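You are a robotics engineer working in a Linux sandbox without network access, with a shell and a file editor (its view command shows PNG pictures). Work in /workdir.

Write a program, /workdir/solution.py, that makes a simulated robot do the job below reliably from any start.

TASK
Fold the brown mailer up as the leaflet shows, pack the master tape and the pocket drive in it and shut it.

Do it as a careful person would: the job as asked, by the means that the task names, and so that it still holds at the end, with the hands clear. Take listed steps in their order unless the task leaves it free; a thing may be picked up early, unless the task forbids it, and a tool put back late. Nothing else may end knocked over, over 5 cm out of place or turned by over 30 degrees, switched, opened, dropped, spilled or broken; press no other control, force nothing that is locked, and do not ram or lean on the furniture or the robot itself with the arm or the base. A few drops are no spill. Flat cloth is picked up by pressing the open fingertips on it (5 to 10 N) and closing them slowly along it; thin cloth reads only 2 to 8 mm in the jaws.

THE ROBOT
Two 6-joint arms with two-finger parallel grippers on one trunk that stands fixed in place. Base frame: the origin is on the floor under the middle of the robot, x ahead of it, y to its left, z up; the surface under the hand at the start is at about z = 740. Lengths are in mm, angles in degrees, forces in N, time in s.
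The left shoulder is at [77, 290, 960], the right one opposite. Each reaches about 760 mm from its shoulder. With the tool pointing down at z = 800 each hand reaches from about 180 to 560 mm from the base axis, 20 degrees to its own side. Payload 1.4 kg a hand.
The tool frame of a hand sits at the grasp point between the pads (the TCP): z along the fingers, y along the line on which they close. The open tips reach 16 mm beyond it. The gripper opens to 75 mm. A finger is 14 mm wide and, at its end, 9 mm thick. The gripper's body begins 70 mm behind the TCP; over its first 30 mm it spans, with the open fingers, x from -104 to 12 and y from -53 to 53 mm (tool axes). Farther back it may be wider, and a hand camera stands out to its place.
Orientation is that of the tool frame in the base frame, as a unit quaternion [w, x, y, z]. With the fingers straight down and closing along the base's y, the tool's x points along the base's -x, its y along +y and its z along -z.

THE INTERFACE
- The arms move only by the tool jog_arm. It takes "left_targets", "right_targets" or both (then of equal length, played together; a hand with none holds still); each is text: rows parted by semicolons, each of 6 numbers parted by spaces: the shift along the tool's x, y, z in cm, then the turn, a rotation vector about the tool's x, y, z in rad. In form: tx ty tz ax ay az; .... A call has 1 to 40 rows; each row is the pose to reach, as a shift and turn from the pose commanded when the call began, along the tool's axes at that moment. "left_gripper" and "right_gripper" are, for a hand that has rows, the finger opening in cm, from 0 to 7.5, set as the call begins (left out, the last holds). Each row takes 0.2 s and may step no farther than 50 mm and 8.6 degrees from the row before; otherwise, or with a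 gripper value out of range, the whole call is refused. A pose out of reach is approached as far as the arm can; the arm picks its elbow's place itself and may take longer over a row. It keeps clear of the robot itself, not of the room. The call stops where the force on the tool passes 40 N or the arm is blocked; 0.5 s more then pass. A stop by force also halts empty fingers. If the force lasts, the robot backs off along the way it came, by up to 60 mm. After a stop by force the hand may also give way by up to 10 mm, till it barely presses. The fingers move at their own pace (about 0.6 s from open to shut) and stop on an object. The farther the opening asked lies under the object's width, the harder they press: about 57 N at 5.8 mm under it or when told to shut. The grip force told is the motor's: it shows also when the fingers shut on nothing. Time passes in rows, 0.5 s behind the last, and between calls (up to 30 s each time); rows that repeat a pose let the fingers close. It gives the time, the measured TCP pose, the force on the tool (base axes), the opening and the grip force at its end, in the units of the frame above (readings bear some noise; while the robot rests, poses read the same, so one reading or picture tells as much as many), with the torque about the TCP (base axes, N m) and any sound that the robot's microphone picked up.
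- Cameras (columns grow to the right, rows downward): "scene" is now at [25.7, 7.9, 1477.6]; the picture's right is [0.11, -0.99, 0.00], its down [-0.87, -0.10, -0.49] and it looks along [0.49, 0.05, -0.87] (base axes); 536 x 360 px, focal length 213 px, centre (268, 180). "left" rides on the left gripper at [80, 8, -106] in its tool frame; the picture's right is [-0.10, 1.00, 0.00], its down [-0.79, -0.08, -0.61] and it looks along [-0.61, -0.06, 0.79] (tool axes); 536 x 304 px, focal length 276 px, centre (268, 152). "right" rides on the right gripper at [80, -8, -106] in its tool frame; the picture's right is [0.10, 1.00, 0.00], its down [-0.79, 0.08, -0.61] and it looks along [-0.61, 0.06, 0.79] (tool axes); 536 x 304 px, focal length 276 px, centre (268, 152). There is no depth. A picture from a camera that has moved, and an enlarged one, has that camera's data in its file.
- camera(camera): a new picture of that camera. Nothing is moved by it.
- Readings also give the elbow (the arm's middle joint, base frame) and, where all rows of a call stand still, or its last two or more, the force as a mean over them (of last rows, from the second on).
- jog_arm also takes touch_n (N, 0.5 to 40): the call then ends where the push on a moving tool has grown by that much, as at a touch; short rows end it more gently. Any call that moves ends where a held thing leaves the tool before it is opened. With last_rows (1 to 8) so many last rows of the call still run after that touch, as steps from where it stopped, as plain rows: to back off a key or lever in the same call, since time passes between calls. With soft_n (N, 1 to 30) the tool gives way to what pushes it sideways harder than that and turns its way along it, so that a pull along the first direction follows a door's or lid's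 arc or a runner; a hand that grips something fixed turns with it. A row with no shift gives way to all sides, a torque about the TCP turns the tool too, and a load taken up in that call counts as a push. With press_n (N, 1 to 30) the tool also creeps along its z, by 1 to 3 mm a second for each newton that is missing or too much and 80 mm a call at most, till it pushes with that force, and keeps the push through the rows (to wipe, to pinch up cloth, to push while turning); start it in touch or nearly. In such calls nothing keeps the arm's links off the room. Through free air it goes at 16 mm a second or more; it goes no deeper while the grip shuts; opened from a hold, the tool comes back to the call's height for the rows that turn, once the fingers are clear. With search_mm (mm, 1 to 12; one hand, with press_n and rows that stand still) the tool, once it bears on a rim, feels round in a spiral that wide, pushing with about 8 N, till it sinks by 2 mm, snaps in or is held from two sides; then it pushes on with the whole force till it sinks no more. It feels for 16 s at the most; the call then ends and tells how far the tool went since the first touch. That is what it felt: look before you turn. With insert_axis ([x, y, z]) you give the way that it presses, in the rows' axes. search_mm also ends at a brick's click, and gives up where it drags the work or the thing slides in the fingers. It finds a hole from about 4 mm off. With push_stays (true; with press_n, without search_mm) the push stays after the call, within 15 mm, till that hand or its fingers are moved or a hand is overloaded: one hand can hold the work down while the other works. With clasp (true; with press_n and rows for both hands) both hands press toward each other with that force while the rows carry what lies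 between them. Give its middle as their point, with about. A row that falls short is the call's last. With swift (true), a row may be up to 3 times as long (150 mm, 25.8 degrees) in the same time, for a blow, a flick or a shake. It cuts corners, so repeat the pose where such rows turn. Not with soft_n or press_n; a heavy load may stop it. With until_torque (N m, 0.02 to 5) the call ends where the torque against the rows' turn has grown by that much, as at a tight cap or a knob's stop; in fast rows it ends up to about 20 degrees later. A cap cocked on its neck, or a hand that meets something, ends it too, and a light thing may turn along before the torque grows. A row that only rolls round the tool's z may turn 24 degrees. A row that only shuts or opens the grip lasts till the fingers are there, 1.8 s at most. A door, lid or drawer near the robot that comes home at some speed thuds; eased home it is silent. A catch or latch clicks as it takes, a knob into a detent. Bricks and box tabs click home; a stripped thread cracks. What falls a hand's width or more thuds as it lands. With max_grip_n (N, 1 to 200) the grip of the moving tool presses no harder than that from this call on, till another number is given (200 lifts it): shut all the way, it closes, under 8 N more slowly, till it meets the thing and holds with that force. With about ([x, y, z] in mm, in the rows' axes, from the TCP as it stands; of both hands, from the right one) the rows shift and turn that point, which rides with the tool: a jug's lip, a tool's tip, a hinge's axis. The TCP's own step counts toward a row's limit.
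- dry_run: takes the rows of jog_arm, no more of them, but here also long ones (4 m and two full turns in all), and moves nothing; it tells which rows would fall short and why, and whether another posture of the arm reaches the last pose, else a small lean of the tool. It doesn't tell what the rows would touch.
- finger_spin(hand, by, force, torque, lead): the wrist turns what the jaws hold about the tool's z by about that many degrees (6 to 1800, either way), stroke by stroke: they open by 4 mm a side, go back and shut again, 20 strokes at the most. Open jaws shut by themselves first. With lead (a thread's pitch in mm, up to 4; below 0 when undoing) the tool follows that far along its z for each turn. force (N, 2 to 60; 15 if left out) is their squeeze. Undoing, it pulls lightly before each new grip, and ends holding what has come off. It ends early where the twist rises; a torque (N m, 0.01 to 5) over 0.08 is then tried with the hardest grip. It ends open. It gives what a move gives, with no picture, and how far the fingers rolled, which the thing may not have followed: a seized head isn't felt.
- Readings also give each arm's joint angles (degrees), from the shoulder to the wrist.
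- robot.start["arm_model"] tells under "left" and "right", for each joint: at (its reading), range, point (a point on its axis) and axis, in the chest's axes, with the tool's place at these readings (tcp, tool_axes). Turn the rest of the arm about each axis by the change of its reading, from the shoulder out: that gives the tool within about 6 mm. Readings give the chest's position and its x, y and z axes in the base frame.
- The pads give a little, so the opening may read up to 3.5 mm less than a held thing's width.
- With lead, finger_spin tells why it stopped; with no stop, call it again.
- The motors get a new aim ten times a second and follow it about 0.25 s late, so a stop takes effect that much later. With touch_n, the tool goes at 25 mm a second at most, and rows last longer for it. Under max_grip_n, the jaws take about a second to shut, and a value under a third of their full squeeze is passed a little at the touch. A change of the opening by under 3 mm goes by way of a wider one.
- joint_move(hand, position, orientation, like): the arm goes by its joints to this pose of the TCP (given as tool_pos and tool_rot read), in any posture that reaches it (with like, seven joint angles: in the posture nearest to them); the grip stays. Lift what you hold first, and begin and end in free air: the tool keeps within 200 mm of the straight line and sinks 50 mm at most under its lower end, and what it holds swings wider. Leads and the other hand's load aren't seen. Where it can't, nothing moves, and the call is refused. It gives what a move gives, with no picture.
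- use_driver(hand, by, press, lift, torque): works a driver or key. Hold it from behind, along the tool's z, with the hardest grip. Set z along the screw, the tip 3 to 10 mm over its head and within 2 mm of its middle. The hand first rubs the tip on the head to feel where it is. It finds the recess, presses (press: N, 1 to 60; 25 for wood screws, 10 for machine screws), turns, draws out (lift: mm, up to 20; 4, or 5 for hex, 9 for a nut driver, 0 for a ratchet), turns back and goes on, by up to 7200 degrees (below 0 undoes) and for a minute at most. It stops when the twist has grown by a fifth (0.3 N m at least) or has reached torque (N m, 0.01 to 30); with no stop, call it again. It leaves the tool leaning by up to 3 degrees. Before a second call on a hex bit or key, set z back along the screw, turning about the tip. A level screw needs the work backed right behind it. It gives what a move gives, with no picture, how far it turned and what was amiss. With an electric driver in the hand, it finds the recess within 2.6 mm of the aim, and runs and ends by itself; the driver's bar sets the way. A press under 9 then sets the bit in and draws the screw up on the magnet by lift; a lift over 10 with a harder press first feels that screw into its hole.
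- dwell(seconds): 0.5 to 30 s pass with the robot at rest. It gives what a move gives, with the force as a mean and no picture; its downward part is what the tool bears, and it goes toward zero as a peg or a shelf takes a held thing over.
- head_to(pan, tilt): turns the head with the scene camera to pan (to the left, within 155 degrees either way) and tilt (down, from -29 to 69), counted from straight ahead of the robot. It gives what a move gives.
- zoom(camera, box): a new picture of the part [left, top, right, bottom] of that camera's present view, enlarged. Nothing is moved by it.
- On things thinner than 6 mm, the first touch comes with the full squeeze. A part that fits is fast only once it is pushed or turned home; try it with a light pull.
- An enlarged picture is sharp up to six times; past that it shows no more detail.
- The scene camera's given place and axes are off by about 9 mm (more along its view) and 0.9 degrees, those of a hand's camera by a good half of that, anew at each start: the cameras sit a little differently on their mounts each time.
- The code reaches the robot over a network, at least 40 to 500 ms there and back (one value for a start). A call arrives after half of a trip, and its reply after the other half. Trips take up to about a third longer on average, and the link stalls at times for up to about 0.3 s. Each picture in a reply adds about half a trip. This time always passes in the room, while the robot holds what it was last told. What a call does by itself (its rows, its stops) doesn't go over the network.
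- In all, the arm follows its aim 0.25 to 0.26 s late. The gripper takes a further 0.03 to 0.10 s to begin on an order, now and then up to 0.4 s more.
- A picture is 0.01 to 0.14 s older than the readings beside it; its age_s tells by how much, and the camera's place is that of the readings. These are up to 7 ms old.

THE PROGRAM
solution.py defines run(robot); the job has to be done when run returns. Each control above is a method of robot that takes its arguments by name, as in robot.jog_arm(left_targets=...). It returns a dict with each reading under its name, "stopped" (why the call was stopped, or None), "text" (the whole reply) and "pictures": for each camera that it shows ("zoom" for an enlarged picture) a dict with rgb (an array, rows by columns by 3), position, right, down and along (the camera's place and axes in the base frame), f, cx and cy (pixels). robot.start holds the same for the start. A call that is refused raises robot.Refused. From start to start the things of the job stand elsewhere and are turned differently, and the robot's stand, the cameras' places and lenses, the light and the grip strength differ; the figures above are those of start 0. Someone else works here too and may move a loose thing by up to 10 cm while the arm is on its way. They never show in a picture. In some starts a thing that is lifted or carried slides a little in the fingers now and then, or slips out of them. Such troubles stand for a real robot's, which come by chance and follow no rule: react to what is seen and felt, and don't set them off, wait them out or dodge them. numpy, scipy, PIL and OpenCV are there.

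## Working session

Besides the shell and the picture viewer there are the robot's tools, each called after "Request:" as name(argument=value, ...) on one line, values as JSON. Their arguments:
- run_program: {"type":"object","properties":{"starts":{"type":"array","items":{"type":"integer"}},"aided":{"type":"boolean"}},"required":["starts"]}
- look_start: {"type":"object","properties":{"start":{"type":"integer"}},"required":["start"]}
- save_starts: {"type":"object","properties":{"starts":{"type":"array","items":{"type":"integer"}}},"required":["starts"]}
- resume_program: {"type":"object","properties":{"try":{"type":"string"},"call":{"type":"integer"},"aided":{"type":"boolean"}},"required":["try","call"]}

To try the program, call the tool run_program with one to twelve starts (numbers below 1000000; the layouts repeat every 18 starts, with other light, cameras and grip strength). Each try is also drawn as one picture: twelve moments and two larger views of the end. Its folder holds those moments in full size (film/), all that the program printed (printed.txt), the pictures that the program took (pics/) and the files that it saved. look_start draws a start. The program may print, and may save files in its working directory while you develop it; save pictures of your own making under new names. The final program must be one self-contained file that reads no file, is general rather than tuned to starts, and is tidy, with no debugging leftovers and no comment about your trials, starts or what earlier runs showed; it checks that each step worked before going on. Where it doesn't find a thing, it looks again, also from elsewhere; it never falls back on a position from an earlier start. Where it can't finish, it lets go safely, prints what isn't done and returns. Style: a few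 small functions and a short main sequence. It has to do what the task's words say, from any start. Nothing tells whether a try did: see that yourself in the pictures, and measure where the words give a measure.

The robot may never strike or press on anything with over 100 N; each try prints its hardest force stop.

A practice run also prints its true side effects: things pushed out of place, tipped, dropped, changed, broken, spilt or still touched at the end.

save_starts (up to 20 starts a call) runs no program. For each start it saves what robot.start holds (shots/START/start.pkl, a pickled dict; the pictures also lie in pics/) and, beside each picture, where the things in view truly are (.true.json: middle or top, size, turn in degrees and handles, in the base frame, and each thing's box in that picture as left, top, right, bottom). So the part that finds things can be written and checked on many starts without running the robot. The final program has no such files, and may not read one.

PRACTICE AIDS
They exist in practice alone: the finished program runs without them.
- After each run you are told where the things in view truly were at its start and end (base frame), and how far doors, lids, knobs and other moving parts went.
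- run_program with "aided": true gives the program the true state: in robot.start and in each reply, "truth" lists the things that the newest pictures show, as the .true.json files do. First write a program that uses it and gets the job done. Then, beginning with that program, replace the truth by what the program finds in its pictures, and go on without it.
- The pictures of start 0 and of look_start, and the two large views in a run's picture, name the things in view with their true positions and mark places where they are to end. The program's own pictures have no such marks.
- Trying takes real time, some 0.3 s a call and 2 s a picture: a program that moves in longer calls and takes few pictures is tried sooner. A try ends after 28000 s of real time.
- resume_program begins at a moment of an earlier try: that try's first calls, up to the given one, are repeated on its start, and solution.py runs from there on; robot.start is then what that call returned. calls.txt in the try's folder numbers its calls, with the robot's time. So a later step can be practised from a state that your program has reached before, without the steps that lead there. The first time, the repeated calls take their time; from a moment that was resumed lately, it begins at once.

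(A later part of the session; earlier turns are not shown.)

```bash
cd /workdir; cat src/o_place.py src/o_things.py
```

```text
MIDDLE = vec(0, 45, 0)  # the flat blank lies within 230 mm of this point
SLIDING = .42  # friction of card on the table
BLANK_YAW = -47  # so turned, the front wall's edge is handy for the right hand and the lid's wing for the left


def placed(job, point, where, yaw):
    """The mailer's frame with this point of it at this place."""
    R = turn(Z, yaw)
    return Frame(vec(*where, job.box.p[2]) - R @ (point * vec(1, 1, 0)), R)


def best_place(job, point, where, yaws, landings):
    """The mailer's frame with a point of it near a place: clear of other things at each yaw, and at the last with room to land a finger at some spots."""
    places = np.insert(np.mgrid[-90:91:5, -90:91:5].reshape(2, -1).T + where, 2, 0, axis=1)[:, None]
    clear = job.table.clear(places + np.concatenate([(corners(job.angle) - point) @ turn(Z, yaw).T for yaw in yaws]))
    inside = job.table.inside(places + (np.array(landings) - point) @ turn(Z, yaws[-1]).T)
    lack = np.maximum(15 - clear.min(axis=1), 0) + np.maximum(22 - inside.min(axis=1), 0)
    return placed(job, point, places[np.argmin(np.linalg.norm(places[:, 0, :2] - where, axis=1) + 5 * lack), 0, :2], yaws[-1])


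def blank_place(job):
    return best_place(job, MIDDLE, (400, 40), [BLANK_YAW], [(26, -124, 0), (-92, 211, 0)])


def tray_place(job, side=0):
    """Where the mailer stands once its walls are up, with room to fold the flap on one side."""
    return best_place(job, np.zeros(3), (386, 25), [-90], [(side * 224, -27, 0)])


def lies_at(job, goal, point=(0, 0, 0), turned=4):
    return np.linalg.norm(job.box(point) - goal(point)) < 11.5 and abs(wrap(job.box.yaw - goal.yaw)) < turned


def slide(job, sides, goal, force, extra=1.):
    """Takes the mailer to the goal with hands that press on it or grip it."""
    grasps, start, twist = {side: job.now(side) for side in sides}, job.box, wrap(goal.yaw - job.box.yaw)
    pivot = np.mean([grasp.p for grasp in grasps.values()], axis=0)
    poses = [placed(job, pivot, (start(pivot) + share * (goal(pivot) - start(pivot)))[:2], start.yaw + share * twist)
             for share in np.linspace(0, extra, 9)]
    ways = {}
    for side, grasp in grasps.items():
        path = [pose @ grasp for pose in poses]
        heading = np.gradient([step.p for step in path], axis=0)
        heading /= np.linalg.norm(heading, axis=1)[:, None] + .3
        ways[side] = [(path[0], -force * Z)] + [(step, force * (SLIDING * h - Z)) for step, h in zip(path, heading)]
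    job.hands.move(ways, speed=90)
    job.box = goal


def press_spots(pose):
    """For each hand, a spot well inside the blank and far out on its own side, and how the hand stands there."""
    inside = cv2.erode(np.uint8(LABELS >= 0), np.ones((57, 57)))[::20, ::20]
    spots = np.insert(np.argwhere(inside)[:, ::-1] * 10. - GRID, 2, 0, axis=1)
    ahead, left, _ = (pose(spots) - (370, pose(MIDDLE)[1], 0)).T
    return {side: (spots[np.argmin(np.abs(left + side * 125) + np.maximum(np.abs(ahead) - 15, 0) * .8)],
                   turn(Z, -90 - pose.yaw) @ hand(side, out=28, roll=65)) for side in NAME}


def drag(job):
    """Presses the fingertips of both hands on the flat blank, and slides and turns it toward its place."""
    twist = wrap(BLANK_YAW - job.box.yaw)
    goal = blank_place(job)
    if abs(twist) > 48:
        goal = best_place(job, MIDDLE, (400, 40), job.box.yaw + np.sign(twist) * np.arange(0, 45, 11), [MIDDLE])
    spots = press_spots(job.box.toward(goal, .5)).items()
    job.both({side: [at(spot + 75 * Z, R), at(spot + 18 * Z, R)] for side, (spot, R) in spots}, speed=220, grip=0)
    job.both({side: [at(spot + 2 * Z, R)] for side, (spot, R) in spots}, speed=50)
    slide(job, NAME, goal, 6, 1.1)
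    report(job, 'dragged', '', 1, -1)


def place_blank(job):
    attempt(job, 'turn the flat mailer', drag, lambda: lies_at(job, blank_place(job), MIDDLE, 6), tries=9)


def place_tray(job, side=0):
    """Moves the mailer by its front wall."""
    def carry(job):
        grip_front(job, -1, 28, 10, 0)
        slide(job, [-1], goal, 0)
        report(job, 'carried', '', -1)
    goal = tray_place(job, side)
    attempt(job, 'set the mailer straight', carry, lambda: lies_at(job, goal), {'back wall': (56, 100)})


HAND_VIEWS = [at((330, -50, 190), hand(1, 0, 0, 90)), at((150, 50, 170), hand(1, 0, 15, -60)), at((250, 60, 170), hand(1, 0, 20, 0))]


def item_views(job):
    """Pictures of the table: first the scene camera's, then the right hand's from several places."""
    make_way(job, 1, high=True)
    yield job.scene_picture(vec(450, -130, job.box.p[2]) + CUBE * (260, 380, 0))
    for view in HAND_VIEWS:
        job.hands.move({1: [view]}, Frame((380, 0, job.box.p[2]), turn(Z, -90)), speed=220, grip=75)
        yield job.hand_picture(1)


def see_items(job, names):
    """Finds items anywhere on the table, whichever face is up."""
    best = dict.fromkeys(names, (0, None))
    for picture in item_views(job):
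        job.table.crop(picture)
        for name in names:
            for labelled in True, False:
                if best[name][0] < .6:
                    best[name] = max(best[name], find_item(picture, name, vec(450, -130, job.box.p[2]), 380, labelled), key=lambda found: found[0])
                    saw(job, picture, name, *best[name])
        if min(score for score, _ in best.values()) >= .6:
            break
    make_way(job, 1)
    for name, (score, item) in best.items():
        if score < .4:
            raise Failed('the %s is not to be seen' % name)
        job.items[name] = item
        job.table.forget(item.p, 85)


def from_shoulder(job, points):
    return np.asarray(points)[..., :2] - job.hands.arm[1].points[0, :2]


def reaching(job, point):
    """How the right hand stands to press on a point: it leans toward its shoulder when far, and away when near."""
    x, y = from_shoulder(job, point)
    near = np.interp(np.hypot(x, y), [150, 290, 400, 650], [-25, 0, 0, 48])
    return turn(vec(y, -x, 0) / np.hypot(x, y), near) @ turn(Z, -90) @ hand(1, -15, 0, 90)


def slide_item(job, name, goal):
    """Presses shut fingers on an item and slides it over the table."""
    start = job.items[name](ITEMS[name] * Z)
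    path = np.linspace(start, (*goal[:2], start[2]), 12)
    R, heading = reaching(job, start), (path[-1] - start) / (np.linalg.norm(path[-1] - start) + 1)
    job.hands.move({1: [at(start + 70 * Z - 30 * R[:, 2], R), at(start + 16 * Z, R)]}, speed=220, grip=0)
    job.hands.move({1: [at(start, R), at(start, R, -7 * Z), at(start, R, -7 * Z)]}, speed=50)
    if job.hands.arm[1].true_pose().p[2] < start[2] - 11:
        raise Failed('the fingers missed the ' + name)
    job.hands.move({1: [at(point, reaching(job, point), 7 * (SLIDING * heading - Z)) for point in path]}, speed=110)
    report(job, 'slid ' + name, '', 1)


def from_card(job, points):
    card = job.box(EDGE_POINT[CUT])[:, :2]
    return np.where(panel_at(job.box.inverse()(points)) < 0, np.linalg.norm(points[:, None, :2] - card, axis=2).min(axis=1), 0)


def room(job, points):
    """How far an item at these points would lie outside the space in which the blank is turned and folded."""
    across, along, _ = tray_place(job, 1).inverse()(points).T
    turning = np.linalg.norm((points - blank_place(job)(MIDDLE))[:, :2], axis=1) - 275
    return np.min([turning, np.maximum(np.abs(along + 20) - 95, across - 365), from_card(job, points) - 65], axis=0)


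def free_spot(job, name, lack):
    """The best spot to slide an item to: where nothing is lacking, well on the table, in easy reach and clear of the other item."""
    points, start = job.table.points[::2, ::2].reshape(-1, 3), job.items[name].p
    points = points[job.table.inside(points) > 40]
    reach = np.linalg.norm(from_shoulder(job, points), axis=1)
    cost = 20 * (np.maximum(lack(points), 0) + np.maximum(65 - job.table.inside(points), 0) + np.maximum(65 - job.table.clear(points), 0))
    cost += 2 * np.maximum(np.abs(reach - 335) - 90, 0) + .3 * np.linalg.norm(points - start, axis=1)
    for other in job.items.keys() - {name}:
        gaps = np.linalg.norm(np.linspace(start, points, 12) - job.items[other].p, axis=2)
        cost += 20 * np.maximum(125 - gaps[-1], 0) + 4 * np.maximum(95 - gaps.min(axis=0), 0)
    return points[cost.argmin()]


def clear_space(job):
    """Slides the items out of the way of the folding. The left hand holds the blank down if one lies on it."""
    def in_the_way():
        see_items(job, ITEMS)
        spare = {name: room(job, item.p[None])[0] for name, item in job.items.items()}
        return sorted((name for name in ITEMS if spare[name] < -12), key=spare.get)
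    for _ in range(7):
        names = in_the_way()
        if not names:
            return
        with suppress(Failed):
            if from_card(job, job.items[names[-1]].p[None])[0] < 50:
                spot, R = press_spots(job.box)[-1]
                hold(job, -1, spot[:2], R, -12 * Z)
            slide_item(job, names[-1], free_spot(job, names[-1], lambda points: 10 - room(job, points)))
        withdraw(job)
        look(job)
    raise Failed('could not slide the %s out of the way' % ' and the '.join(names))


def grasp_stance(job, item):
    """How the right hand can stand to grip an item across its width, or None."""
    arm = job.hands.arm[1]
    if item.p[0] > 280 and job.table.clear(item.p[None])[0] > 50:
        for out in 0, 12, -12:
            for grasp in item, item @ Frame(R=turn(Z, 180)):
                q, miss = arm.solve(grasp @ Frame((15, 0, 60), hand(1, out, 0, 90)), arm.q)
                if miss < 1 and np.minimum(q - arm.limits[0], arm.limits[1] - q).min() > .1:
                    return grasp, hand(1, out, 0, 90)
    return None


def holds(job, name):
    if abs(job.hands.arm[1].opening - ITEMS[name][1]) > 6:
        raise Failed('the %s is not in the fingers' % name)


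def pick_up(job, name, grasp, R):
    """Checks an item's place with the hand's camera, and grips it. Gives the pose of the grip."""
    job.hands.move({1: [at((15, 0, 110), R), at((15, 0, 60), R)]}, grasp, speed=220, grip=75)
    picture = job.hand_picture(1)
    score, item = max((find_item(picture, name, grasp.p, 40, labelled) for labelled in (True, False)), key=lambda found: found[0])
    saw(job, picture, name, score, item)
    twist = wrap(2 * (item.yaw - grasp.yaw)) / 2
    if score < .5 or abs(twist) > 15:
        raise Failed('the %s has been moved' % name)
    grasp = Frame(item.p, turn(Z, twist) @ grasp.R)
    job.hands.move({1: [at(32 * Z, R), at(6 * Z, R)]}, grasp, speed=80)
    job.hands.grip(1, 0)
    report(job, 'gripped', '', 1)
    return grasp @ Frame(6 * Z, R)


def lay_in(job, name, level):
    """Carries an item, as low as the wall allows, to the middle of the mailer and lays it down at this height."""
    R, pose = turn(X, 7) @ hand(1, 5, 0, 90), job.now(1)
    holds(job, name)
    job.go(1, at(pose.p + 34 * Z, pose.R), at((175, -25, 45), R), at((165, -28, 92), R), at((0, -20, 90), R), at((0, -4, 75), R), speed=130)
    holds(job, name)
    job.go(1, at((0, 4, level + 11), R), speed=60)
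    report(job, 'lowered', 'l fw', 1)
    job.hands.grip(1, ITEMS[name][1] + 6)
    job.go(1, at((0, -4, level + 70), R), at((0, -25, 120), R), speed=100)


def fetch(job, name, level):
    """Packs an item, or first slides it to where the hand can grip it."""
    see_items(job, [name])
    stance = grasp_stance(job, job.items[name])
    if stance is None:
        handy = job.box((215, 0, 0))
        return slide_item(job, name, free_spot(job, name, lambda points: np.linalg.norm(points - handy, axis=1) - 45))
    picked = pick_up(job, name, *stance)
    try:
        lay_in(job, name, level)
    except Failed:
        job.hands.move({1: [at(100 * Z, picked.R), at(2 * Z, picked.R)]}, Frame(picked.p), speed=130)
        job.hands.grip(1, 75)
        raise


def is_packed(job, name, level):
    picture = job.close_up()
    score, item = max((find_item(picture, name, job.box(level * Z), 40, labelled) for labelled in (True, False)), key=lambda found: found[0])
    saw(job, picture, name, score, item)
    return score > .45 and (np.abs(job.box.inverse()(item.p)[:2]) < (40, 28)).all()


def pack(job):
    level = 3
    for name, size in ITEMS.items():
        attempt(job, 'pack the ' + name, lambda job: fetch(job, name, level), lambda: is_packed(job, name, level), tries=6)
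        job.items.pop(name, None)
        level += size[2]
```

```bash
cd /workdir; cat src/p_fold.py src/p_lid.py
```

```text
def hold(job, side, point, R, push=(0, 0, -18), grip=0):
    """Presses fingertips on the card."""
    point = vec(*point, 5)
    job.go(side, at(point + 85 * Z, R), at(point + 14 * Z, R), speed=220, grip=grip)
    job.go(side, at(point - 4 * Z, R), speed=60)
    job.go(side, at(job.now(side).p, R, push))


def grip_panel(job, side, name, point, R, force, angle=91):
    """Grips a panel that stands about upright, sets its wall to an angle and presses the mailer on the table by it."""
    upright = Frame(point, R)
    now = panel_frames(job.angle)[name] @ panel_frames({'front wall': angle, 'back wall': angle})[name].inverse() @ upright
    rolled = R @ turn(rotvec(R.T @ now.R) * (.3, 1, 1))  # the arm can't follow the whole slant of the lid
    job.go(side, at(now(-95 * Z), rolled), speed=220, grip=56)
    job.go(side, at(now.p, rolled), speed=100)
    job.gripping.add(side)
    if not 1 < job.hands.grip(side, 0) < 8:
        raise Failed('the fingers missed the ' + name)
    job.go(side, at(upright.p + (job.now(side).p - now.p) * (1, 0, 1), R, -force * Z / 2), speed=50)
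    job.go(side, at(job.now(side).p, R, -force * Z))
    job.angle[name.replace('lid', 'back wall')] = angle - 1


def grip_front(job, side, x=48, out=30, force=16):
    grip_panel(job, side, 'front wall', (side * x, -51, 35), hand(side, out, -1, 90), force)


def grip_lid(job, side):
    grip_panel(job, side, 'lid', (side * 57, 50, 91), hand(side, 55, 1, 90), 15)


def lift_off(job, *sides, height=110):
    for side in job.gripping & set(sides):
        job.go(side, at(job.now(side).p, job.now(side).R))
        job.hands.grip(side, 45)
        job.go(side, at(job.now(side)(-70 * Z), job.now(side).R), speed=150)
        job.gripping.remove(side)
    now = {side: job.now(side) for side in sides}
    job.both({side: [at(pose.p, pose.R), at(pose(-max(0, height - pose.p[2]) * Z), pose.R)] for side, pose in now.items()}, speed=200)


def attempt(job, step, unsure, done, tries=6):
    """Repeats a step till the picture shows that it has worked."""
    for _ in range(tries):
        if done():
            return
        try:
            step(job)
        except Failed as trouble:
            report(job, 'FAILED %s' % trouble, '', 1, -1)
        lift_off(job, *NAME)
        make_way(job, *NAME)
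        report(job, 'away')
        look(job, unsure)
    if not done():
        raise Failed('the %s did not fold' % ' and the '.join(unsure))


class Flap:
    """A wall of the mailer, and the point of an edge by which a hand raises it."""

    def __init__(self, name, side, pivot, edge, moment):
        self.name, self.side = name, side
        self.pivot = vec(*pivot, 1.5)
        self.radius = np.linalg.norm(vec(*edge, 1.5) - self.pivot)
        self.out = (vec(*edge, 1.5) - self.pivot) / self.radius
        self.force = moment / self.radius

    def along(self, angle):
        return self.out * cos(angle) + Z * sin(angle)

    def normal(self, angle):
        return Z * cos(angle) - self.out * sin(angle)

    def edge(self, angle):
        return self.pivot + self.radius * self.along(angle)

    def behind(self, angle, overlap):
        """Where the fingertips are when they lie against the flap, so far below its edge."""
        point = self.edge(angle) - overlap * self.along(max(angle, 90)) + 8 * self.out
        return np.maximum(point, (-np.inf, -np.inf, 3))


def break_crease(job, flap, R, top, squeeze, slant=(0, 0, 0)):
    """Slides the shut fingers over the table against the edge of a flat wall and lifts it by friction."""
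    side, out = flap.side, flap.out
    beside = flap.edge(0) + 12 * out + 3 * Z
    job.go(side, at(beside + 70 * Z, R), at(beside + 10 * Z, R), speed=220, grip=0)
    job.go(side, at(beside - 6 * Z, R), at(beside - 6 * Z, R, -3.5 * Z), speed=40)
    start = job.now(side).p - 4 * out
    job.go(side, *[at(start, R, -share * min(squeeze[1][0], 7.5) * (out + slant) - 3.5 * Z) for share in np.linspace(.3, 1, 8)])
    offset = job.now(side).p - flap.edge(0)
    report(job, 'touch', ini(flap.name), side, -side)
    if abs(offset @ out - 7) > 9:
        raise Failed('the fingers missed the edge of the ' + flap.name)
    way = [at(flap.edge(a) + offset, R, flap.force * min(1, a / 8) * flap.normal(a) - np.interp(a, *squeeze) * (flap.along(a) + slant))
           for a in (0, 3, *np.arange(top, 6, -10)[::-1])]
    job.go(side, *way, speed=flap.radius * .8)
    report(job, 'lift', ini(flap.name), side, -side)
    job.go(side, at(job.now(side).p + 8 * out, R), at(flap.edge(top / 2) + 25 * out + 12 * Z, R), speed=150)


def push_over(job, flap, R, top, overlap, seconds, last=1):
    """Gets behind a wall that has begun to rise, pushes it on to the top angle and holds it there."""
    side, start = flap.side, job.angle[flap.name]
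    first = flap.behind(start, overlap) + 14 * flap.out
    job.go(side, at(first + 10 * flap.out + (overlap + 20) * Z, R), at(first, R), speed=220, grip=0)
    way = [at(flap.behind(a, overlap), R, flap.force * np.interp(a, [start, start + 12], [0, 1])
              * (np.interp(a, [start, start * 1.5 + 25], [0, 1]) * flap.normal(a) - np.interp(a, [35, 50, 80], [.8, .6, 0]) * flap.along(a)))
           for a in np.linspace(start, top, 14)]
    job.go(side, *way, at(flap.behind(top, overlap), R, last * flap.force * flap.normal(top)), speed=flap.radius)
    job.hands.dwell(seconds)
    report(job, 'over', ini(flap.name) + ' l llw', side, -side)
    job.go(side, *[at(flap.behind(a, overlap), R) for a in np.linspace(top - 10, 65, 6)], at(flap.behind(62, -25), R), speed=200)
    report(job, 'rest', ini(flap.name) + ' l llw', side, -side)


def raise_front(job):
    flap = Flap('front wall', 1, (26, -51.5), (26, -112.3), 265)
    if job.angle[flap.name] < 8:
        hold(job, -1, (0, 22), hand(-1, near=-33, roll=90), (0, -4, -18))
        break_crease(job, flap, hand(1, roll=-90), 50, ([15, 50], [8, 7.5]))
    else:
        hold(job, -1, (-10, 62), hand(-1, near=-33, roll=90), (0, -3, -15))
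        push_over(job, flap, hand(1, near=15, roll=-90), 148, 13, 7, 2.8)


def raise_back(job):
    """The half-raised lid outweighs the floor and tips it, so its angle is measured with the floor held down."""
    flap = Flap('back wall', -1, (-92, 51.5), (-92, 199), 265)
    if job.angle[flap.name] < 35:
        hold(job, 1, (-20, 5), hand(1, out=30, roll=60), (0, 3, -18))
        look(job, {flap.name: (0, 40)})
        for _ in range(3):
            if job.angle[flap.name] < 6:
                break_crease(job, flap, hand(-1, roll=71), 55, ([15, 50], [8, 5]), -.3 * X)
                make_way(job, -1)
                look(job, {flap.name: (0, 40)})
        lift_off(job, 1)
    if job.angle[flap.name] >= 6:
        hold(job, 1, (141, 0), hand(1, out=25, near=12), (0, 0, -18))
        push_over(job, flap, hand(-1, out=39, roll=85), 145, 18, 7, 1.3)


EAR_STANCES = {'back': ([0, 60, 100], [(42, -10, -25), (45, 10, -30), (45, 28, -30)]),
               'front': ([0, 60, 130], [(40, 18, 100), (45, 15, 90), (45, 8, 80)])}


def fold_ear(job, side, end):
    """Pushes an ear round low down, so that its wall stays upright."""
    name, toward = '%s %s ear' % (NAME[side], end), 1 if end == 'back' else -1

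    def behind(angle, gap=10, radius=36, force=0):
        frame = panel_frames({**job.angle, name: angle})[name]
        knots, stances = EAR_STANCES[end]
        R = hand(side, *(np.interp(angle, knots, column) for column in zip(*stances)))
        return at(frame((side * (80 + radius), toward * 65, -gap)), R, force * frame.R @ Z)
    start = job.angle[name]
    first = behind(start, 22, 85)[0]
    job.go(side, at(first.p + 70 * Z, first.R), at(first.p, first.R), behind(start, 22), speed=200, grip=0)
    job.go(side, *[behind(a, force=np.interp(a - start, [0, 15], [0, 3])) for a in np.linspace(start, 146, 14)], speed=45)
    job.hands.dwell(3)
    report(job, 'ear', ini(name) + ' fw bw', side, -side)
    last = behind(146)[0]
    job.go(side, behind(125), behind(110), at(behind(110)[0].p + (side * 45, 0, 70), last.R), speed=150)
    report(job, 'rest', ini(name) + ' fw bw', side, -side)


def fold_ears(job, side):
    grip_front(job, -side)
    report(job, 'grip', 'fw', -side)
    for end in ('back', 'front'):
        if job.angle['%s %s ear' % (NAME[side], end)] < 68:
            fold_ear(job, side, end)


def by_finger(side, point, R, opening, push=(0, 0, 0)):
    """The waypoint that puts the middle of one finger's tip on a point: the inner finger, or the front one if the hand is rolled."""
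    return at(point + R @ (0, -side * (opening / 2 + 4), 4), R, push)


def side_parts(side):
    return [NAME[side] + part for part in (' outer wall', ' wall top', ' inner wall')]


def behind_strip(side, outer, bend, across=0., along=0., gap=5):
    """The waypoint that lays the inner finger on the end of a side flap whose two upper creases share the bend."""
    parts, slope = side_parts(side), outer + bend
    frame = panel_frames(dict(zip(parts, (outer, bend / 2, bend / 2))))[parts[2]]
    lean, near = np.interp(slope, [60, 130, 180, 240], [0, 15, 15, 0]), np.interp(slope, [40, 100], [0, 32])
    point = frame((side * 209.5, np.interp(slope, [40, 120], [-20, -13]), -1.5)) - turn(-side * Y, max(slope, 90 - lean)) @ (side * 20, 0, gap)
    return by_finger(side, np.maximum(point, (-np.inf, -np.inf, 8)), hand(side, lean, near), 62, frame.R @ (-side * along, 0, across))


def roll_over(job, side):
    """Pushes a half-raised side flap up, over the ears and down with one finger, while the other comes to lie outside."""
    names = ' '.join(map(ini, side_parts(side)))
    outer, top, inner = (job.angle[name] for name in side_parts(side))
    bend, first = top + inner, behind_strip(side, outer, top + inner, gap=20)[0]
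    job.go(side, at(first.p + (side * 10, 0, 60), first.R), at(first.p, first.R), speed=220, grip=62)
    steps = [(o, bend + np.interp(o - outer, [0, 20], [0, 22]), np.interp(o - outer, [0, 15], [.5, 1.7]), np.interp(o + bend, [30, 70], [2, 0]))
             for o in np.linspace(outer, 90, 7)]
    steps += [(90, b, 3.3, np.interp(b, [90, 130], [0, -2])) for b in np.linspace(min(bend + 22, 130), 152, 9)[1:]]
    for i in range(0, len(steps), 5):
        job.go(side, *(behind_strip(side, *step) for step in steps[i:i + 5]), speed=70)
        report(job, 'roll %d %d' % steps[i + 4][:2], names + ' fw bw l llw', side)


def stroke_down(job, side, squeeze, lean):
    """Grips the double wall lightly and pushes down till the fingers slide, so that they drag the inner wall along."""
    R, clicks, x = hand(side, lean, 32), job.hands.clicks, job.now(side).p[0]
    job.hands.grip(side, 14)
    job.go(side, at((x, -10, 39), R))
    job.hands.grip(side, 0, squeeze)
    report(job, 'light', ' '.join(map(ini, side_parts(side))), side)
    for share in 1.7, 2.2, 2.8:
        if job.hands.clicks == clicks and job.now(side).p[2] > 25:
            job.go(side, at((x, -10, 32), R, -share * squeeze * Z), speed=30)
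            report(job, 'stroke', ' '.join(map(ini, side_parts(side))), side)
    job.go(side, at(job.now(side).p, R))


def latch(job, side):
    """Squeezes the double wall shut, and strokes the inner wall down till its tab clicks into the slot."""
    names = ' '.join(map(ini, side_parts(side))) + ' fw bw'
    R, clicks = hand(side, 0, 32), job.hands.clicks
    job.go(side, *[at((side * 84, -10, 26), R, -6 * Z)] * 2, grip=46)
    job.go(side, at((side * 79, -10, job.now(side).p[2]), R))
    report(job, 'deep', names, side)
    for squeeze, lean in (6, 0), (7, 2), (6, -2), (8.5, 1), (5, 4), (8, -1):
        if job.hands.clicks == clicks and job.hands.grip(side, 0) > 11:
            report(job, 'jam', names, side)
            job.go(side, at(job.now(side).p, R, 4 * Z), at(job.now(side).p, R))
        report(job, 'shut', names, side)
        if job.hands.clicks > clicks:
            break
        stroke_down(job, side, squeeze, lean)


def flatten_wing(job):
    """Pushes back the wing by which the back wall was raised, as it would stand in the side flap's way."""
    R = hand(-1, 35, 10, 90)
    job.go(-1, at((-135, 5, 150), R), at((-108, 12, 118), R), speed=200, grip=0)
    job.go(-1, at((-108, 60, 118), R, 2.5 * Y), speed=60)
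    report(job, 'flatten', 'llw l bw', -1)
    job.go(-1, at((-108, 25, 118), R), at((-150, 5, 140), R), speed=150)
    report(job, 'flat', 'llw l bw', -1)


def fold_side(job, side):
    names = side_parts(side)
    place_tray(job)
    grip_lid(job, -side)
    report(job, 'held', 'fw bw l', -side)
    look(job, {'back wall': (60, 100)})
    if side < 0 and job.angle['left lid wing'] > 4:
        flatten_wing(job)

    def end_height():
        return panel_frames(job.angle)[names[2]]((side * 209.5, 0, 0))[2]
    for _ in range(2):
        if end_height() < 15:
            break_crease(job, Flap(names[0], side, (side * 83.3, -27), (side * 209.5, -27), 160), hand(side), 55, ([3, 15], [6, 3]))
            make_way(job, side)
            look(job, dict.fromkeys(names[:2], (0, 50)))
    if end_height() >= 15:
        roll_over(job, side)
        clicks = job.hands.clicks
        try:
            latch(job, side)
        finally:
            job.hands.grip(side, 40)
            if job.hands.clicks == clicks:  # a loose inner wall would hook the finger
                job.go(side, *(behind_strip(side, *step) for step in ((90, 150), (90, 130), (80, 110), (60, 100), (45, 90, 0, 0, 25))), speed=60, grip=62)
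                report(job, 'backed', ' '.join(map(ini, names)), side)


TUCKED = 112  # bent so far, the tuck flap passes the front wall and keeps most of its spring


def behind_tuck(job, angle, opening, gap=0, push=(0, 0, 0), radius=34):
    """The waypoint that lays the right hand's front finger on the outside of the tuck flap."""
    frame = panel_frames({**job.angle, 'tuck flap': angle})['tuck flap']
    R = turn(X, np.interp(angle, [40, TUCKED], [0, -30])) @ hand(1, 55, 0, 90)
    return by_finger(1, frame((18, 212 + radius, -gap - np.interp(angle, [0, 60], [6.5, 10]))), R, opening, frame.R @ push)


def fold_tuck(job):
    """Clamps the lid high up and pushes the tuck flap over."""
    opening = 54
    grip_panel(job, -1, 'lid', (-58, 50, 116), hand(-1, 72, 1, 90), 14)
    report(job, 'clamp', 'bw l tf llw', -1)
    look(job, {'back wall': (70, 100)})
    start, holder = job.angle['tuck flap'], job.now(-1)
    first = behind_tuck(job, start, opening, 18, radius=43)[0]
    job.go(1, at(first(-85 * Z) - 70 * Y, first.R), at(first(-85 * Z), first.R), at(first.p, first.R), speed=200, grip=opening)
    for part in np.split(np.r_[start + np.arange(3), np.linspace(start + 10, TUCKED + 5, 12)], 3):
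        way = [behind_tuck(job, a, opening, push=np.interp(a - start, [0, 3, 40], [2, 7, 6]) * Z, radius=43) for a in part]
        job.both({1: way, -1: [at(holder.p, holder.R, -14 * Z - push * Y) for _, push in way]}, speed=45)
        report(job, 'tuck %d' % part[-1], 'bw l tf', 1, -1)
    job.hands.dwell(5)
    last = behind_tuck(job, 60, opening, 15)[0]
    job.go(1, behind_tuck(job, 95, opening), at(last.p, last.R), at(last(-60 * Z), last.R))
    report(job, 'rest', 'bw l tf', 1, -1)


def fold_wing(job, side):
    """Pushes a wing round with the front finger and pinches it flat against the lid."""
    name, R, opening = NAME[side] + ' lid wing', hand(side, 74, 0, 90), 52
    names = 'bw l tf llw rlw'
    grip_panel(job, -side, 'front wall', (-side * 22, -55, 49), turn(X, 4) @ hand(-side, 62, 0, 90), 16, 86)
    report(job, 'held', names, -side)
    look(job)

    def behind(angle, gap=5, force=0):
        give = {'back wall': np.interp(force * cos(angle), [-2, 0, 2], [84, job.angle['back wall'], 91]), 'lid': 1.6 * force * cos(angle)}
        frame = panel_frames({**job.angle, **give, name: angle})[name]
        return by_finger(side, frame((side * 113, 152, -1.5 - gap)), R, opening, force * frame.R @ Z)
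    start = job.angle[name]
    first = behind(start, 22)[0]
    job.go(side, at(first(-45 * Z) - 60 * Y + 15 * Z, R), at(first(-45 * Z), R), at(first.p, R), speed=200, grip=opening)
    for part in np.split(np.r_[start + np.arange(3), np.linspace(start + 10, 135, 12)], 3):
        job.go(side, *[behind(a, force=np.interp(a - start, [0, 3, 40], [1.5, 5, 4])) for a in part], speed=45)
        report(job, 'wing %d' % part[-1], names, side, -side)
    job.go(side, at(job.now(side).p - 10 * Y, R), grip=30)
    job.hands.grip(side, 9)
    report(job, 'pinch', names, side, -side)
    job.hands.dwell(5)
    job.go(side, behind(140), behind(110), behind(90), behind(80, 12), at(behind(80, 12)[0](-60 * Z), R), grip=opening)
    report(job, 'rest', names, side, -side)


def lid_frame(job, angle):
    return panel_frames({**job.angle, 'lid': angle})['lid']


def straddle(job):
    """Pushes the tuck flap down toward the lid's crease, and holds it so between the fingers."""
    opening, start = 54, job.angle['tuck flap']
    first = behind_tuck(job, start, opening, 18)[0]
    job.go(1, at(first(-70 * Z), first.R), at(first.p, first.R), speed=200, grip=opening)
    for part in np.split(np.linspace(start, TUCKED - 4, 6), 2):
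        job.go(1, *[behind_tuck(job, a, opening, push=np.interp(a - start, [0, 15], [0, 5.5]) * vec(0, -np.interp(a, [70, 105], [.6, 0]), 1)) for a in part], speed=45)
        report(job, 'push %d' % part[-1], 'bw l tf', 1)
    job.hands.grip(1, 36)
    report(job, 'straddle', 'bw l tf', 1)


def shut_lid(job):
    straddle(job)
    grasp = lid_frame(job, job.angle['lid']).inverse() @ job.now(1)

    def on_lid(angle):
        """The force that shuts the lid and neither tips nor slides the mailer."""
        return lid_frame(job, angle).R @ vec(0, -min(7, 2.6 / np.tan(np.radians(max(angle, 1)))), 2.6)
    job.go(1, at(job.now(1).p, job.now(1).R, -7 * Z))
    report(job, 'free', 'bw l tf llw rlw', 1)
    for a, b in ((8, 24), (32, 48), (52, 58), (62, 70)):
        job.go(1, *[(lid_frame(job, a) @ grasp, on_lid(a)) for a in np.linspace(a, b, 3)], speed=50)
        report(job, 'lid %d' % b, 'fw bw l tf llw rlw', 1)
    opening = 48
    spot = grasp((0, -22, -4))

    def press(angle, slant, force):
        R = turn(X, slant) @ hand(1, 50, 0, 90)
        return at(lid_frame(job, angle)(spot) + R @ (0, opening / 2 + 4, 4), R, force * lid_frame(job, angle).R @ Z)
    job.go(1, press(72, 15, 2.6), press(76, 0, 3), speed=40, grip=opening)
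    report(job, 'let go', 'fw bw l tf llw rlw', 1)
    job.go(1, press(84, -5, 5), press(92, -10, 9), speed=40)
    report(job, 'home', 'fw bw l tf llw rlw', 1)
    job.hands.dwell(10)
    job.go(1, press(90, -10, 0), at(press(90, -10, 0)[0].p + 70 * Z, press(90, -10, 0)[0].R), speed=40)
    report(job, 'shut', 'fw bw l tf llw rlw', 1)
```

```bash
cd /workdir; cat src/x_dev.py dev/m16.py dev/model.py dev/names.py loc/h.py; cat loc/t2.py
```

```text
# ---- development helpers (truth based)
import pickle
np.set_printoptions(precision=1, suppress=True, linewidth=200)
TRUTH, MARGIN, MARKS, CALLS = {}, {}, {}, [0]
def SIM(r): return type(r).__name__ == 'Sim'
import builtins
def print(*a): builtins.print(*a, file=LOG or None, flush=True)
LOG = None
VAR = 0
def say(*a): print(*a)
def ini(n): return ''.join(w[0] for w in n.split())
_note = Hands.note
def _dev_note(self, reply):
    CALLS[0] += 1
    for t in TRUTH.values(): t['old'] = 1
    for t in reply.get('truth') or []:
        TRUTH[t['name'].replace('brown mailer ', '')] = dict(t)
    self.last = reply if 'time_s' in reply else getattr(self, 'last', {})
    if reply.get('stopped'): print('STOPPED', reply['stopped'])
    for line in reply['text'].split('\n'):
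        if not line.startswith(('time_s', 'left_', 'right_', 'chest', 'head pan', 'stops so', 'stopped', 'picture', 'left joints allow', 'right joints allow')) and line.strip() and not reply.get('pictures'): print('  TEXT#%d' % CALLS[0], line[:330])
    return _note(self, reply)
Hands.note = _dev_note
def _dev_check(self, arm, q, miss):
    m = np.degrees(np.minimum(q - arm.limits[0], arm.limits[1] - q))
    if miss > 1 or m.min() < 3: MARGIN[arm.name] = (round(miss), np.degrees(q).round().tolist())
Hands.check = _dev_check
_loaded = Arm.loaded
def _dev_loaded(self, pose, push, q):
    out = _loaded(self, pose, push, q); t = np.degrees(self.forward(out[1])[1][:3].T @ push / 1000 / STIFFNESS)
    if np.abs(t).max() > 13.5: MARGIN['trail ' + self.name] = max(MARGIN.get('trail ' + self.name, 0), round(np.abs(t).max(), 1))
    return out
Arm.loaded = _dev_loaded
def tru(k):
    for n, t in TRUTH.items():
        if ini(n) == k and 'now' in t: return '%.0f%s' % (t['now'], '?' if 'old' in t else '')
    return '-'
def report(job, tag, names='', *sides):
    m = TRUTH.get('brown mailer'); r = job.robot
    s = '%-9s #%d t=%.0f ' % (tag, CALLS[0], job.hands.last.get('time_s', 0))
    if m: s += 'box %s %.0f/%s%s ' % (np.round(m['centre']).astype(int), m['yaw'], m['tilt'], '?' if 'old' in m else '')
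    s += ' '.join('%s=%s' % (k, tru(k)) for k in names.split())
    for side in sides:
        a = job.hands.arm[side]; s += ' %s %s F %s op %.1f' % (a.name[0].upper(), job.now(side).p, job.box.R.T @ a.force(), a.opening)
    if MARGIN: s += ' LIMIT %s' % MARGIN; MARGIN.clear()
    if SIM(r):
        if getattr(r, 'guard', (99,))[0] < 25: s += ' GUARD %.0f %s' % r.guard
        r.guard = (99, '')
        if r.hits: s += ' HITS ' + ', '.join('%s|%s %.0f' % (*k, v) for k, v in r.hits.items()); r.hits = {}
        if getattr(r, 'near', 0): s += ' NEAR ' + ' '.join('%s|%s' % k + ('' if k[0][2:] == 'f' else ':%.0f' % v) for k, v in sorted(r.near.items())); r.near = {}
        if getattr(r, 'showc', 0): s += ' C ' + ', '.join('%s|%s %.1f' % (*k, v) for k, v in r.contacts().items())
        if getattr(r, 'auto', 0): r.snap(tag)
    if not (SIM(r) and getattr(r, 'quiet', 0)): print(s)
def looked(job, picture=None):
    m = TRUTH.get('brown mailer')
    s = 'look      #%d fit %.2f box %s %.1f' % (CALLS[0], job.fit, job.box.p, job.box.yaw)
    if m and 'old' not in m: job.off = vec(*(job.box.p[:2] - m['centre'][:2]), job.box.p[2] - 740)
    if m: s += ' err %s %.1f tilt %s' % (job.box.p[:2] - m['centre'][:2], wrap(job.box.yaw - m['yaw']), m['tilt'])
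    if not (SIM(job.robot) and getattr(job.robot, 'quiet', 0)): print(s, ' '.join('%s=%.0f(%s)' % (ini(n), a, tru(ini(n))) for n, a in job.angle.items() if abs(a) > 4))
    if picture is not None:
        frames = picture.seen(job.panels()); im = np.uint8(picture.rgb[..., ::-1] * (.8 + .2 * picture.free[..., None]))
        for u, v in Edges(picture, frames).pixels(frames): im[int(round(v)) % 360, int(round(u)) % 536] = (0, 255, 0)
        cv2.imwrite('look%03d.png' % CALLS[0], im)
        pickle.dump((picture.rgb.astype(np.uint8), picture.free.astype(np.uint8), picture.camera.p, picture.camera.R, picture.f, picture.centre, job.box.p, job.box.R, job.angle, {k: dict(v) for k, v in TRUTH.items()}), open('look%03d.pkl' % CALLS[0], 'wb'))
_hinit = Hands.__init__
def _dev_init(self, robot):
    robot.start.setdefault('arm_model', MODEL)
    robot.start.setdefault('chest position', [0, 0, 960]); robot.start.setdefault('chest axes', np.eye(3))
    global LOG
    if not SIM(robot): LOG = open('log.txt', 'w')
    _hinit(self, robot); self.last = robot.start
Hands.__init__ = _dev_init
def shot(job, point=(0, 0, 30), rad=150):
    if not SIM(job.robot): job.scene_picture(job.box(vec(*point) + CUBE * (rad, rad, 0)))
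def hshot(job, side):
    if not SIM(job.robot): keep(job, job.hand_picture(side), 'hand')
def _pack(v): return ('F', v.p.tolist(), v.R.tolist()) if isinstance(v, Frame) else ('A', v.tolist()) if isinstance(v, np.ndarray) else ('D', {k: _pack(x) for k, x in v.items()}) if isinstance(v, dict) else ('V', float(v) if isinstance(v, np.floating) else v)
def _unpack(v): return Frame(*v[1:]) if v[0] == 'F' else np.array(v[1]) if v[0] == 'A' else {k: _unpack(x) for k, x in v[1].items()} if v[0] == 'D' else v[1]
def state(job):
    return _pack(dict(calls=CALLS[0], job={k: v for k, v in vars(job).items() if k not in ('robot', 'hands', 'scene', 'views', 'gripping', 'table')},
                      scene=job.scene and dict(camera=job.scene.camera, f=job.scene.f, centre=job.scene.centre),
                      arms={s: {k: getattr(a, k) for k in ('sent', 'aim', 'push', 'offset', 'shift', 'mount')} for s, a in job.hands.arm.items()}))
def mark(job, name):
    if SIM(job.robot): pickle.dump((job.robot.save(), state(job)), open(f'/workdir/loc/{name}.pkl', 'wb')); return
    MARKS[name] = state(job); pickle.dump(MARKS, open('marks.pkl', 'wb')); print('MARK', name, CALLS[0])
def resumed(robot, st):
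    job = Job(robot); st = _unpack(st); vars(job).update(st['job']); CALLS[0] = st['calls']
    for s, d in st['arms'].items(): vars(job.hands.arm[s]).update(d)
    if st['scene']: job.scene = Picture.__new__(Picture); vars(job.scene).update(st['scene'])
    return job
def see_item(job, name, picture=None):
    if not SIM(job.robot) and picture is None:
        job.scene_picture()
        t = TRUTH[name]; picture = job.scene_picture(vec(*t['centre']) + CUBE * (110, 110, 0))
    t = TRUTH[name]; keep(job, picture, 'item')
    off = vec(0, 0, 0) if SIM(job.robot) else job.off
    job.items[name] = Frame(vec(*t['centre']) - ITEMS[name] * Z / 2 + off, turn(Z, t['yaw'])); say('item', name, t['centre'], t['yaw'], t['tilt'], 'old' in t)
    return job.items[name]
def keep(job, picture, tag):
    if not SIM(job.robot): pickle.dump((picture.rgb.astype(np.uint8), picture.free.astype(np.uint8), picture.camera.p, picture.camera.R, picture.f, picture.centre, job.box.p, job.box.R, job.angle, {k: dict(v) for k, v in TRUTH.items()}), open('%s%03d.pkl' % (tag, CALLS[0]), 'wb'))
def start_up(robot):
    if STATE: return resumed(robot, STATE)
    if SIM(robot): return resume(robot, os.environ['M']) if 'M' in os.environ else fresh(robot)
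    job = Job(robot)
    job.hands.note(robot.head_to(pan=0, tilt=62))
    make_way(job, 1, -1)
    look_for_blank(job)
    learn_errors(job)
    look(job); mark(job, 'cal'); keep(job, job.scene_picture(), 'scene')
    return job
def run(robot):
    try: main(start_up(robot))
    except Failed as e: print('GAVE UP', e)
def main(job):
    job.items = {}
    for name, goal in zip(ITEMS, ((340, -400), (470, -400))):
        for _ in range(2):
            if np.linalg.norm(see_item(job, name).p[:2] - goal) < 35: break
            slide_item(job, name, goal); make_way(job, 1)
    place_blank(job, (390, 40), -47)
    attempt(job, raise_front, {'front wall': (0, 100)}, lambda: job.angle['front wall'] > 74); mark(job, 'front')
    attempt(job, raise_back, {'back wall': (0, 100), 'left lid wing': (0, 50)}, lambda: job.angle['back wall'] > 66); mark(job, 'back')
    place_tray(job); mark(job, 'square')
    for side in NAME:
        ears = {'%s %s ear' % (NAME[side], end): (0, 110) for end in ('back', 'front')}
        attempt(job, lambda job: fold_ears(job, side), ears, lambda: min(job.angle[n] for n in ears) > 68, 2); mark(job, 'ears' + NAME[side])
    for side in NAME:
        parts = side_parts(side)
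        attempt(job, lambda job: fold_side(job, side), dict.fromkeys(parts[:2], (2, 90)), lambda: sum(job.angle[n] for n in parts) > 245, 3); mark(job, 'side' + NAME[side])
    place_tray(job)
    for name, level in zip(ITEMS, (3, 20)):
        for _ in range(2):
            see_item(job, name)
            try: pack_item(job, name, level)
            except Failed as e: report(job, 'FAILED %s' % e); job.hands.grip(1, 75); lift_off(job, 1)
            make_way(job, 1); look(job)
            p = job.box.inverse()(see_item(job, name).p); print(p)
            if np.linalg.norm(p[:2]) < 40: break
    mark(job, 'packed')
    attempt(job, fold_tuck, {'tuck flap': (-60, 110)}, lambda: job.angle['tuck flap'] > 55, 2); mark(job, 'tuck')
    for side in NAME:
        wing = NAME[side] + ' lid wing'
        attempt(job, lambda job: fold_wing(job, side), {wing: (0, 120)}, lambda: job.angle[wing] > 84, 3); mark(job, 'wing' + NAME[side])
    attempt(job, shut_lid, {'lid': (0, 96), 'tuck flap': (50, 110)}, lambda: job.angle['lid'] > 83, 2)
    for _ in range(2):
        job.hands.dwell(10); look(job); report(job, 'end', 'fw bw l tf llw rlw'); shot(job, rad=110)
MODEL={'left': {'at': [-33.66, 4.52, 0.0, 99.4, 75.68, 90.59, -33.6], 'range': [[-148.0, 173.0], [-88.0, 118.0], [0.0, 0.0], [2.0, 175.0], [-88.0, 88.0], [2.0, 178.0], [-118.0, 118.0]], 'point': [[60.0, 300.0, -40.9], [76.7, 311.1, 0.0], [76.7, 311.1, 0.0], [94.0, 322.6, 263.2], [303.9, 462.4, 262.5], [337.2, 484.6, 188.8], [304.3, 463.2, 153.2]], 'axis': [[0.0, 0.0, -1.0], [-0.5543, 0.8323, 0.0], [0.0, 0.0, 0.0], [-0.5543, 0.8323, 0.0], [-0.5543, 0.8323, 0.0], [0.8323, 0.5543, 0.007], [-0.0001, -0.0125, 0.9999]], 'slides': [False, False, False, False, False, False, False], 'tcp': [260.4, 464.7, 22.2], 'tool_axes': [[-1.0, -0.0012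, -0.0001], [-0.0012, 0.9999, 0.0125], [0.0001, 0.0125, -0.9999]]}, 'right': {'at': [30.56, 14.83, 0.0, 86.31, 78.97, 89.72, 30.44], 'range': [[-148.0, 173.0], [-88.0, 118.0], [0.0, 0.0], [2.0, 175.0], [-88.0, 88.0], [2.0, 178.0], [-118.0, 118.0]], 'point': [[60.0, -300.0, -40.9], [77.2, -289.8, 0.0], [77.2, -289.8, 0.0], [135.4, -255.5, 255.2], [352.4, -127.4, 266.8], [386.3, -107.4, 192.7], [352.1, -127.3, 157.5]], 'axis': [[0.0, 0.0, 1.0], [-0.5084, 0.8611, 0.0], [0.0, 0.0, 0.0], [-0.5084, 0.8611, 0.0], [-0.5084, 0.8611, 0.0], [-0.8611, -0.5084, 0.0018], [-0.0041, 0.0033, -1.0]], 'slides': [False, False, False, False, False, False, False], 'tcp': [307.6, -127.0, 26.7], 'tool_axes': [[-1.0, -0.002, 0.0041], [-0.002, 1.0, 0.0033], [-0.0041, 0.0033, -1.0]]}}
SCENE0={'position': [21.2, -1.7, 1473.4], 'right': [-0.0244, -0.9997, 0.0], 'down': [-0.8998, 0.022, -0.4358], 'along': [0.4357, -0.0106, -0.9], 'f': 218.6, 'cx': 268.0, 'cy': 180.0, 'age_s': 0.122}
import dis,builtins,sys,types
src=open('/workdir/solution.py').read(); code=compile(src,'solution.py','exec'); g={}; exec(code,g); bad=set()
def walk(c):
    for i in dis.get_instructions(c):
        if i.opname=='LOAD_GLOBAL' and i.argval not in g and not hasattr(builtins,i.argval): bad.add((c.co_name,i.argval))
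    for k in c.co_consts:
        if isinstance(k,types.CodeType): walk(k)
walk(code); bad={b for b in bad if b[0]!='start_up'}; print('undefined:',bad or 'none')
import sys,time,glob,pickle; sys.path.insert(0,'/workdir/loc')
import sim as SM
from sim import Sim
def _rd(s,stopped=None,_o=Sim.read):
    r=_o(s,stopped); r['chest position']=[0,0,960]; r['chest axes']=[[1,0,0],[0,1,0],[0,0,1]]; return r
Sim.read=_rd
MODEL=SM.MODEL; STATE=None
for f in ['a_core','b_model','c_see','m_job','x_dev']+[p[13:-3] for p in sorted(glob.glob('/workdir/src/[op]_*.py'))]: exec(compile(open(f'/workdir/src/{f}.py').read(),f,'exec'))
FLEX=0.
def look(job,unsure=None,reach=24):
    job.hands.note(job.robot.dwell(.3)); m=TRUTH['brown mailer']; job.box=Frame([*m['centre'][:2],740],turn(Z,m['yaw'])); job.angle={n:TRUTH[n]['now'] for n in job.angle}; job.fit=1; looked(job)
Job.hand_picture=lambda job,side: None
def resume(s,name):
    st,A=pickle.load(open(f'/workdir/loc/{name}.pkl','rb')); s.restore(st); return resumed(s,A)
def fresh(s):
    job=Job(s); look(job); return job
exec(open('/workdir/loc/h.py').read())
import os
s=Sim(box=eval(os.environ.get("B","(365,12,-48)")),items=((430,-350,0),(540,-350,0)),mu_t=.42); s.auto=1; s.views=eval(os.environ.get("V","[(70,25,(0,30,80),520)]"))
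exec(open(sys.argv[1]).read())
try: run(s)
finally: s.sheet()
```

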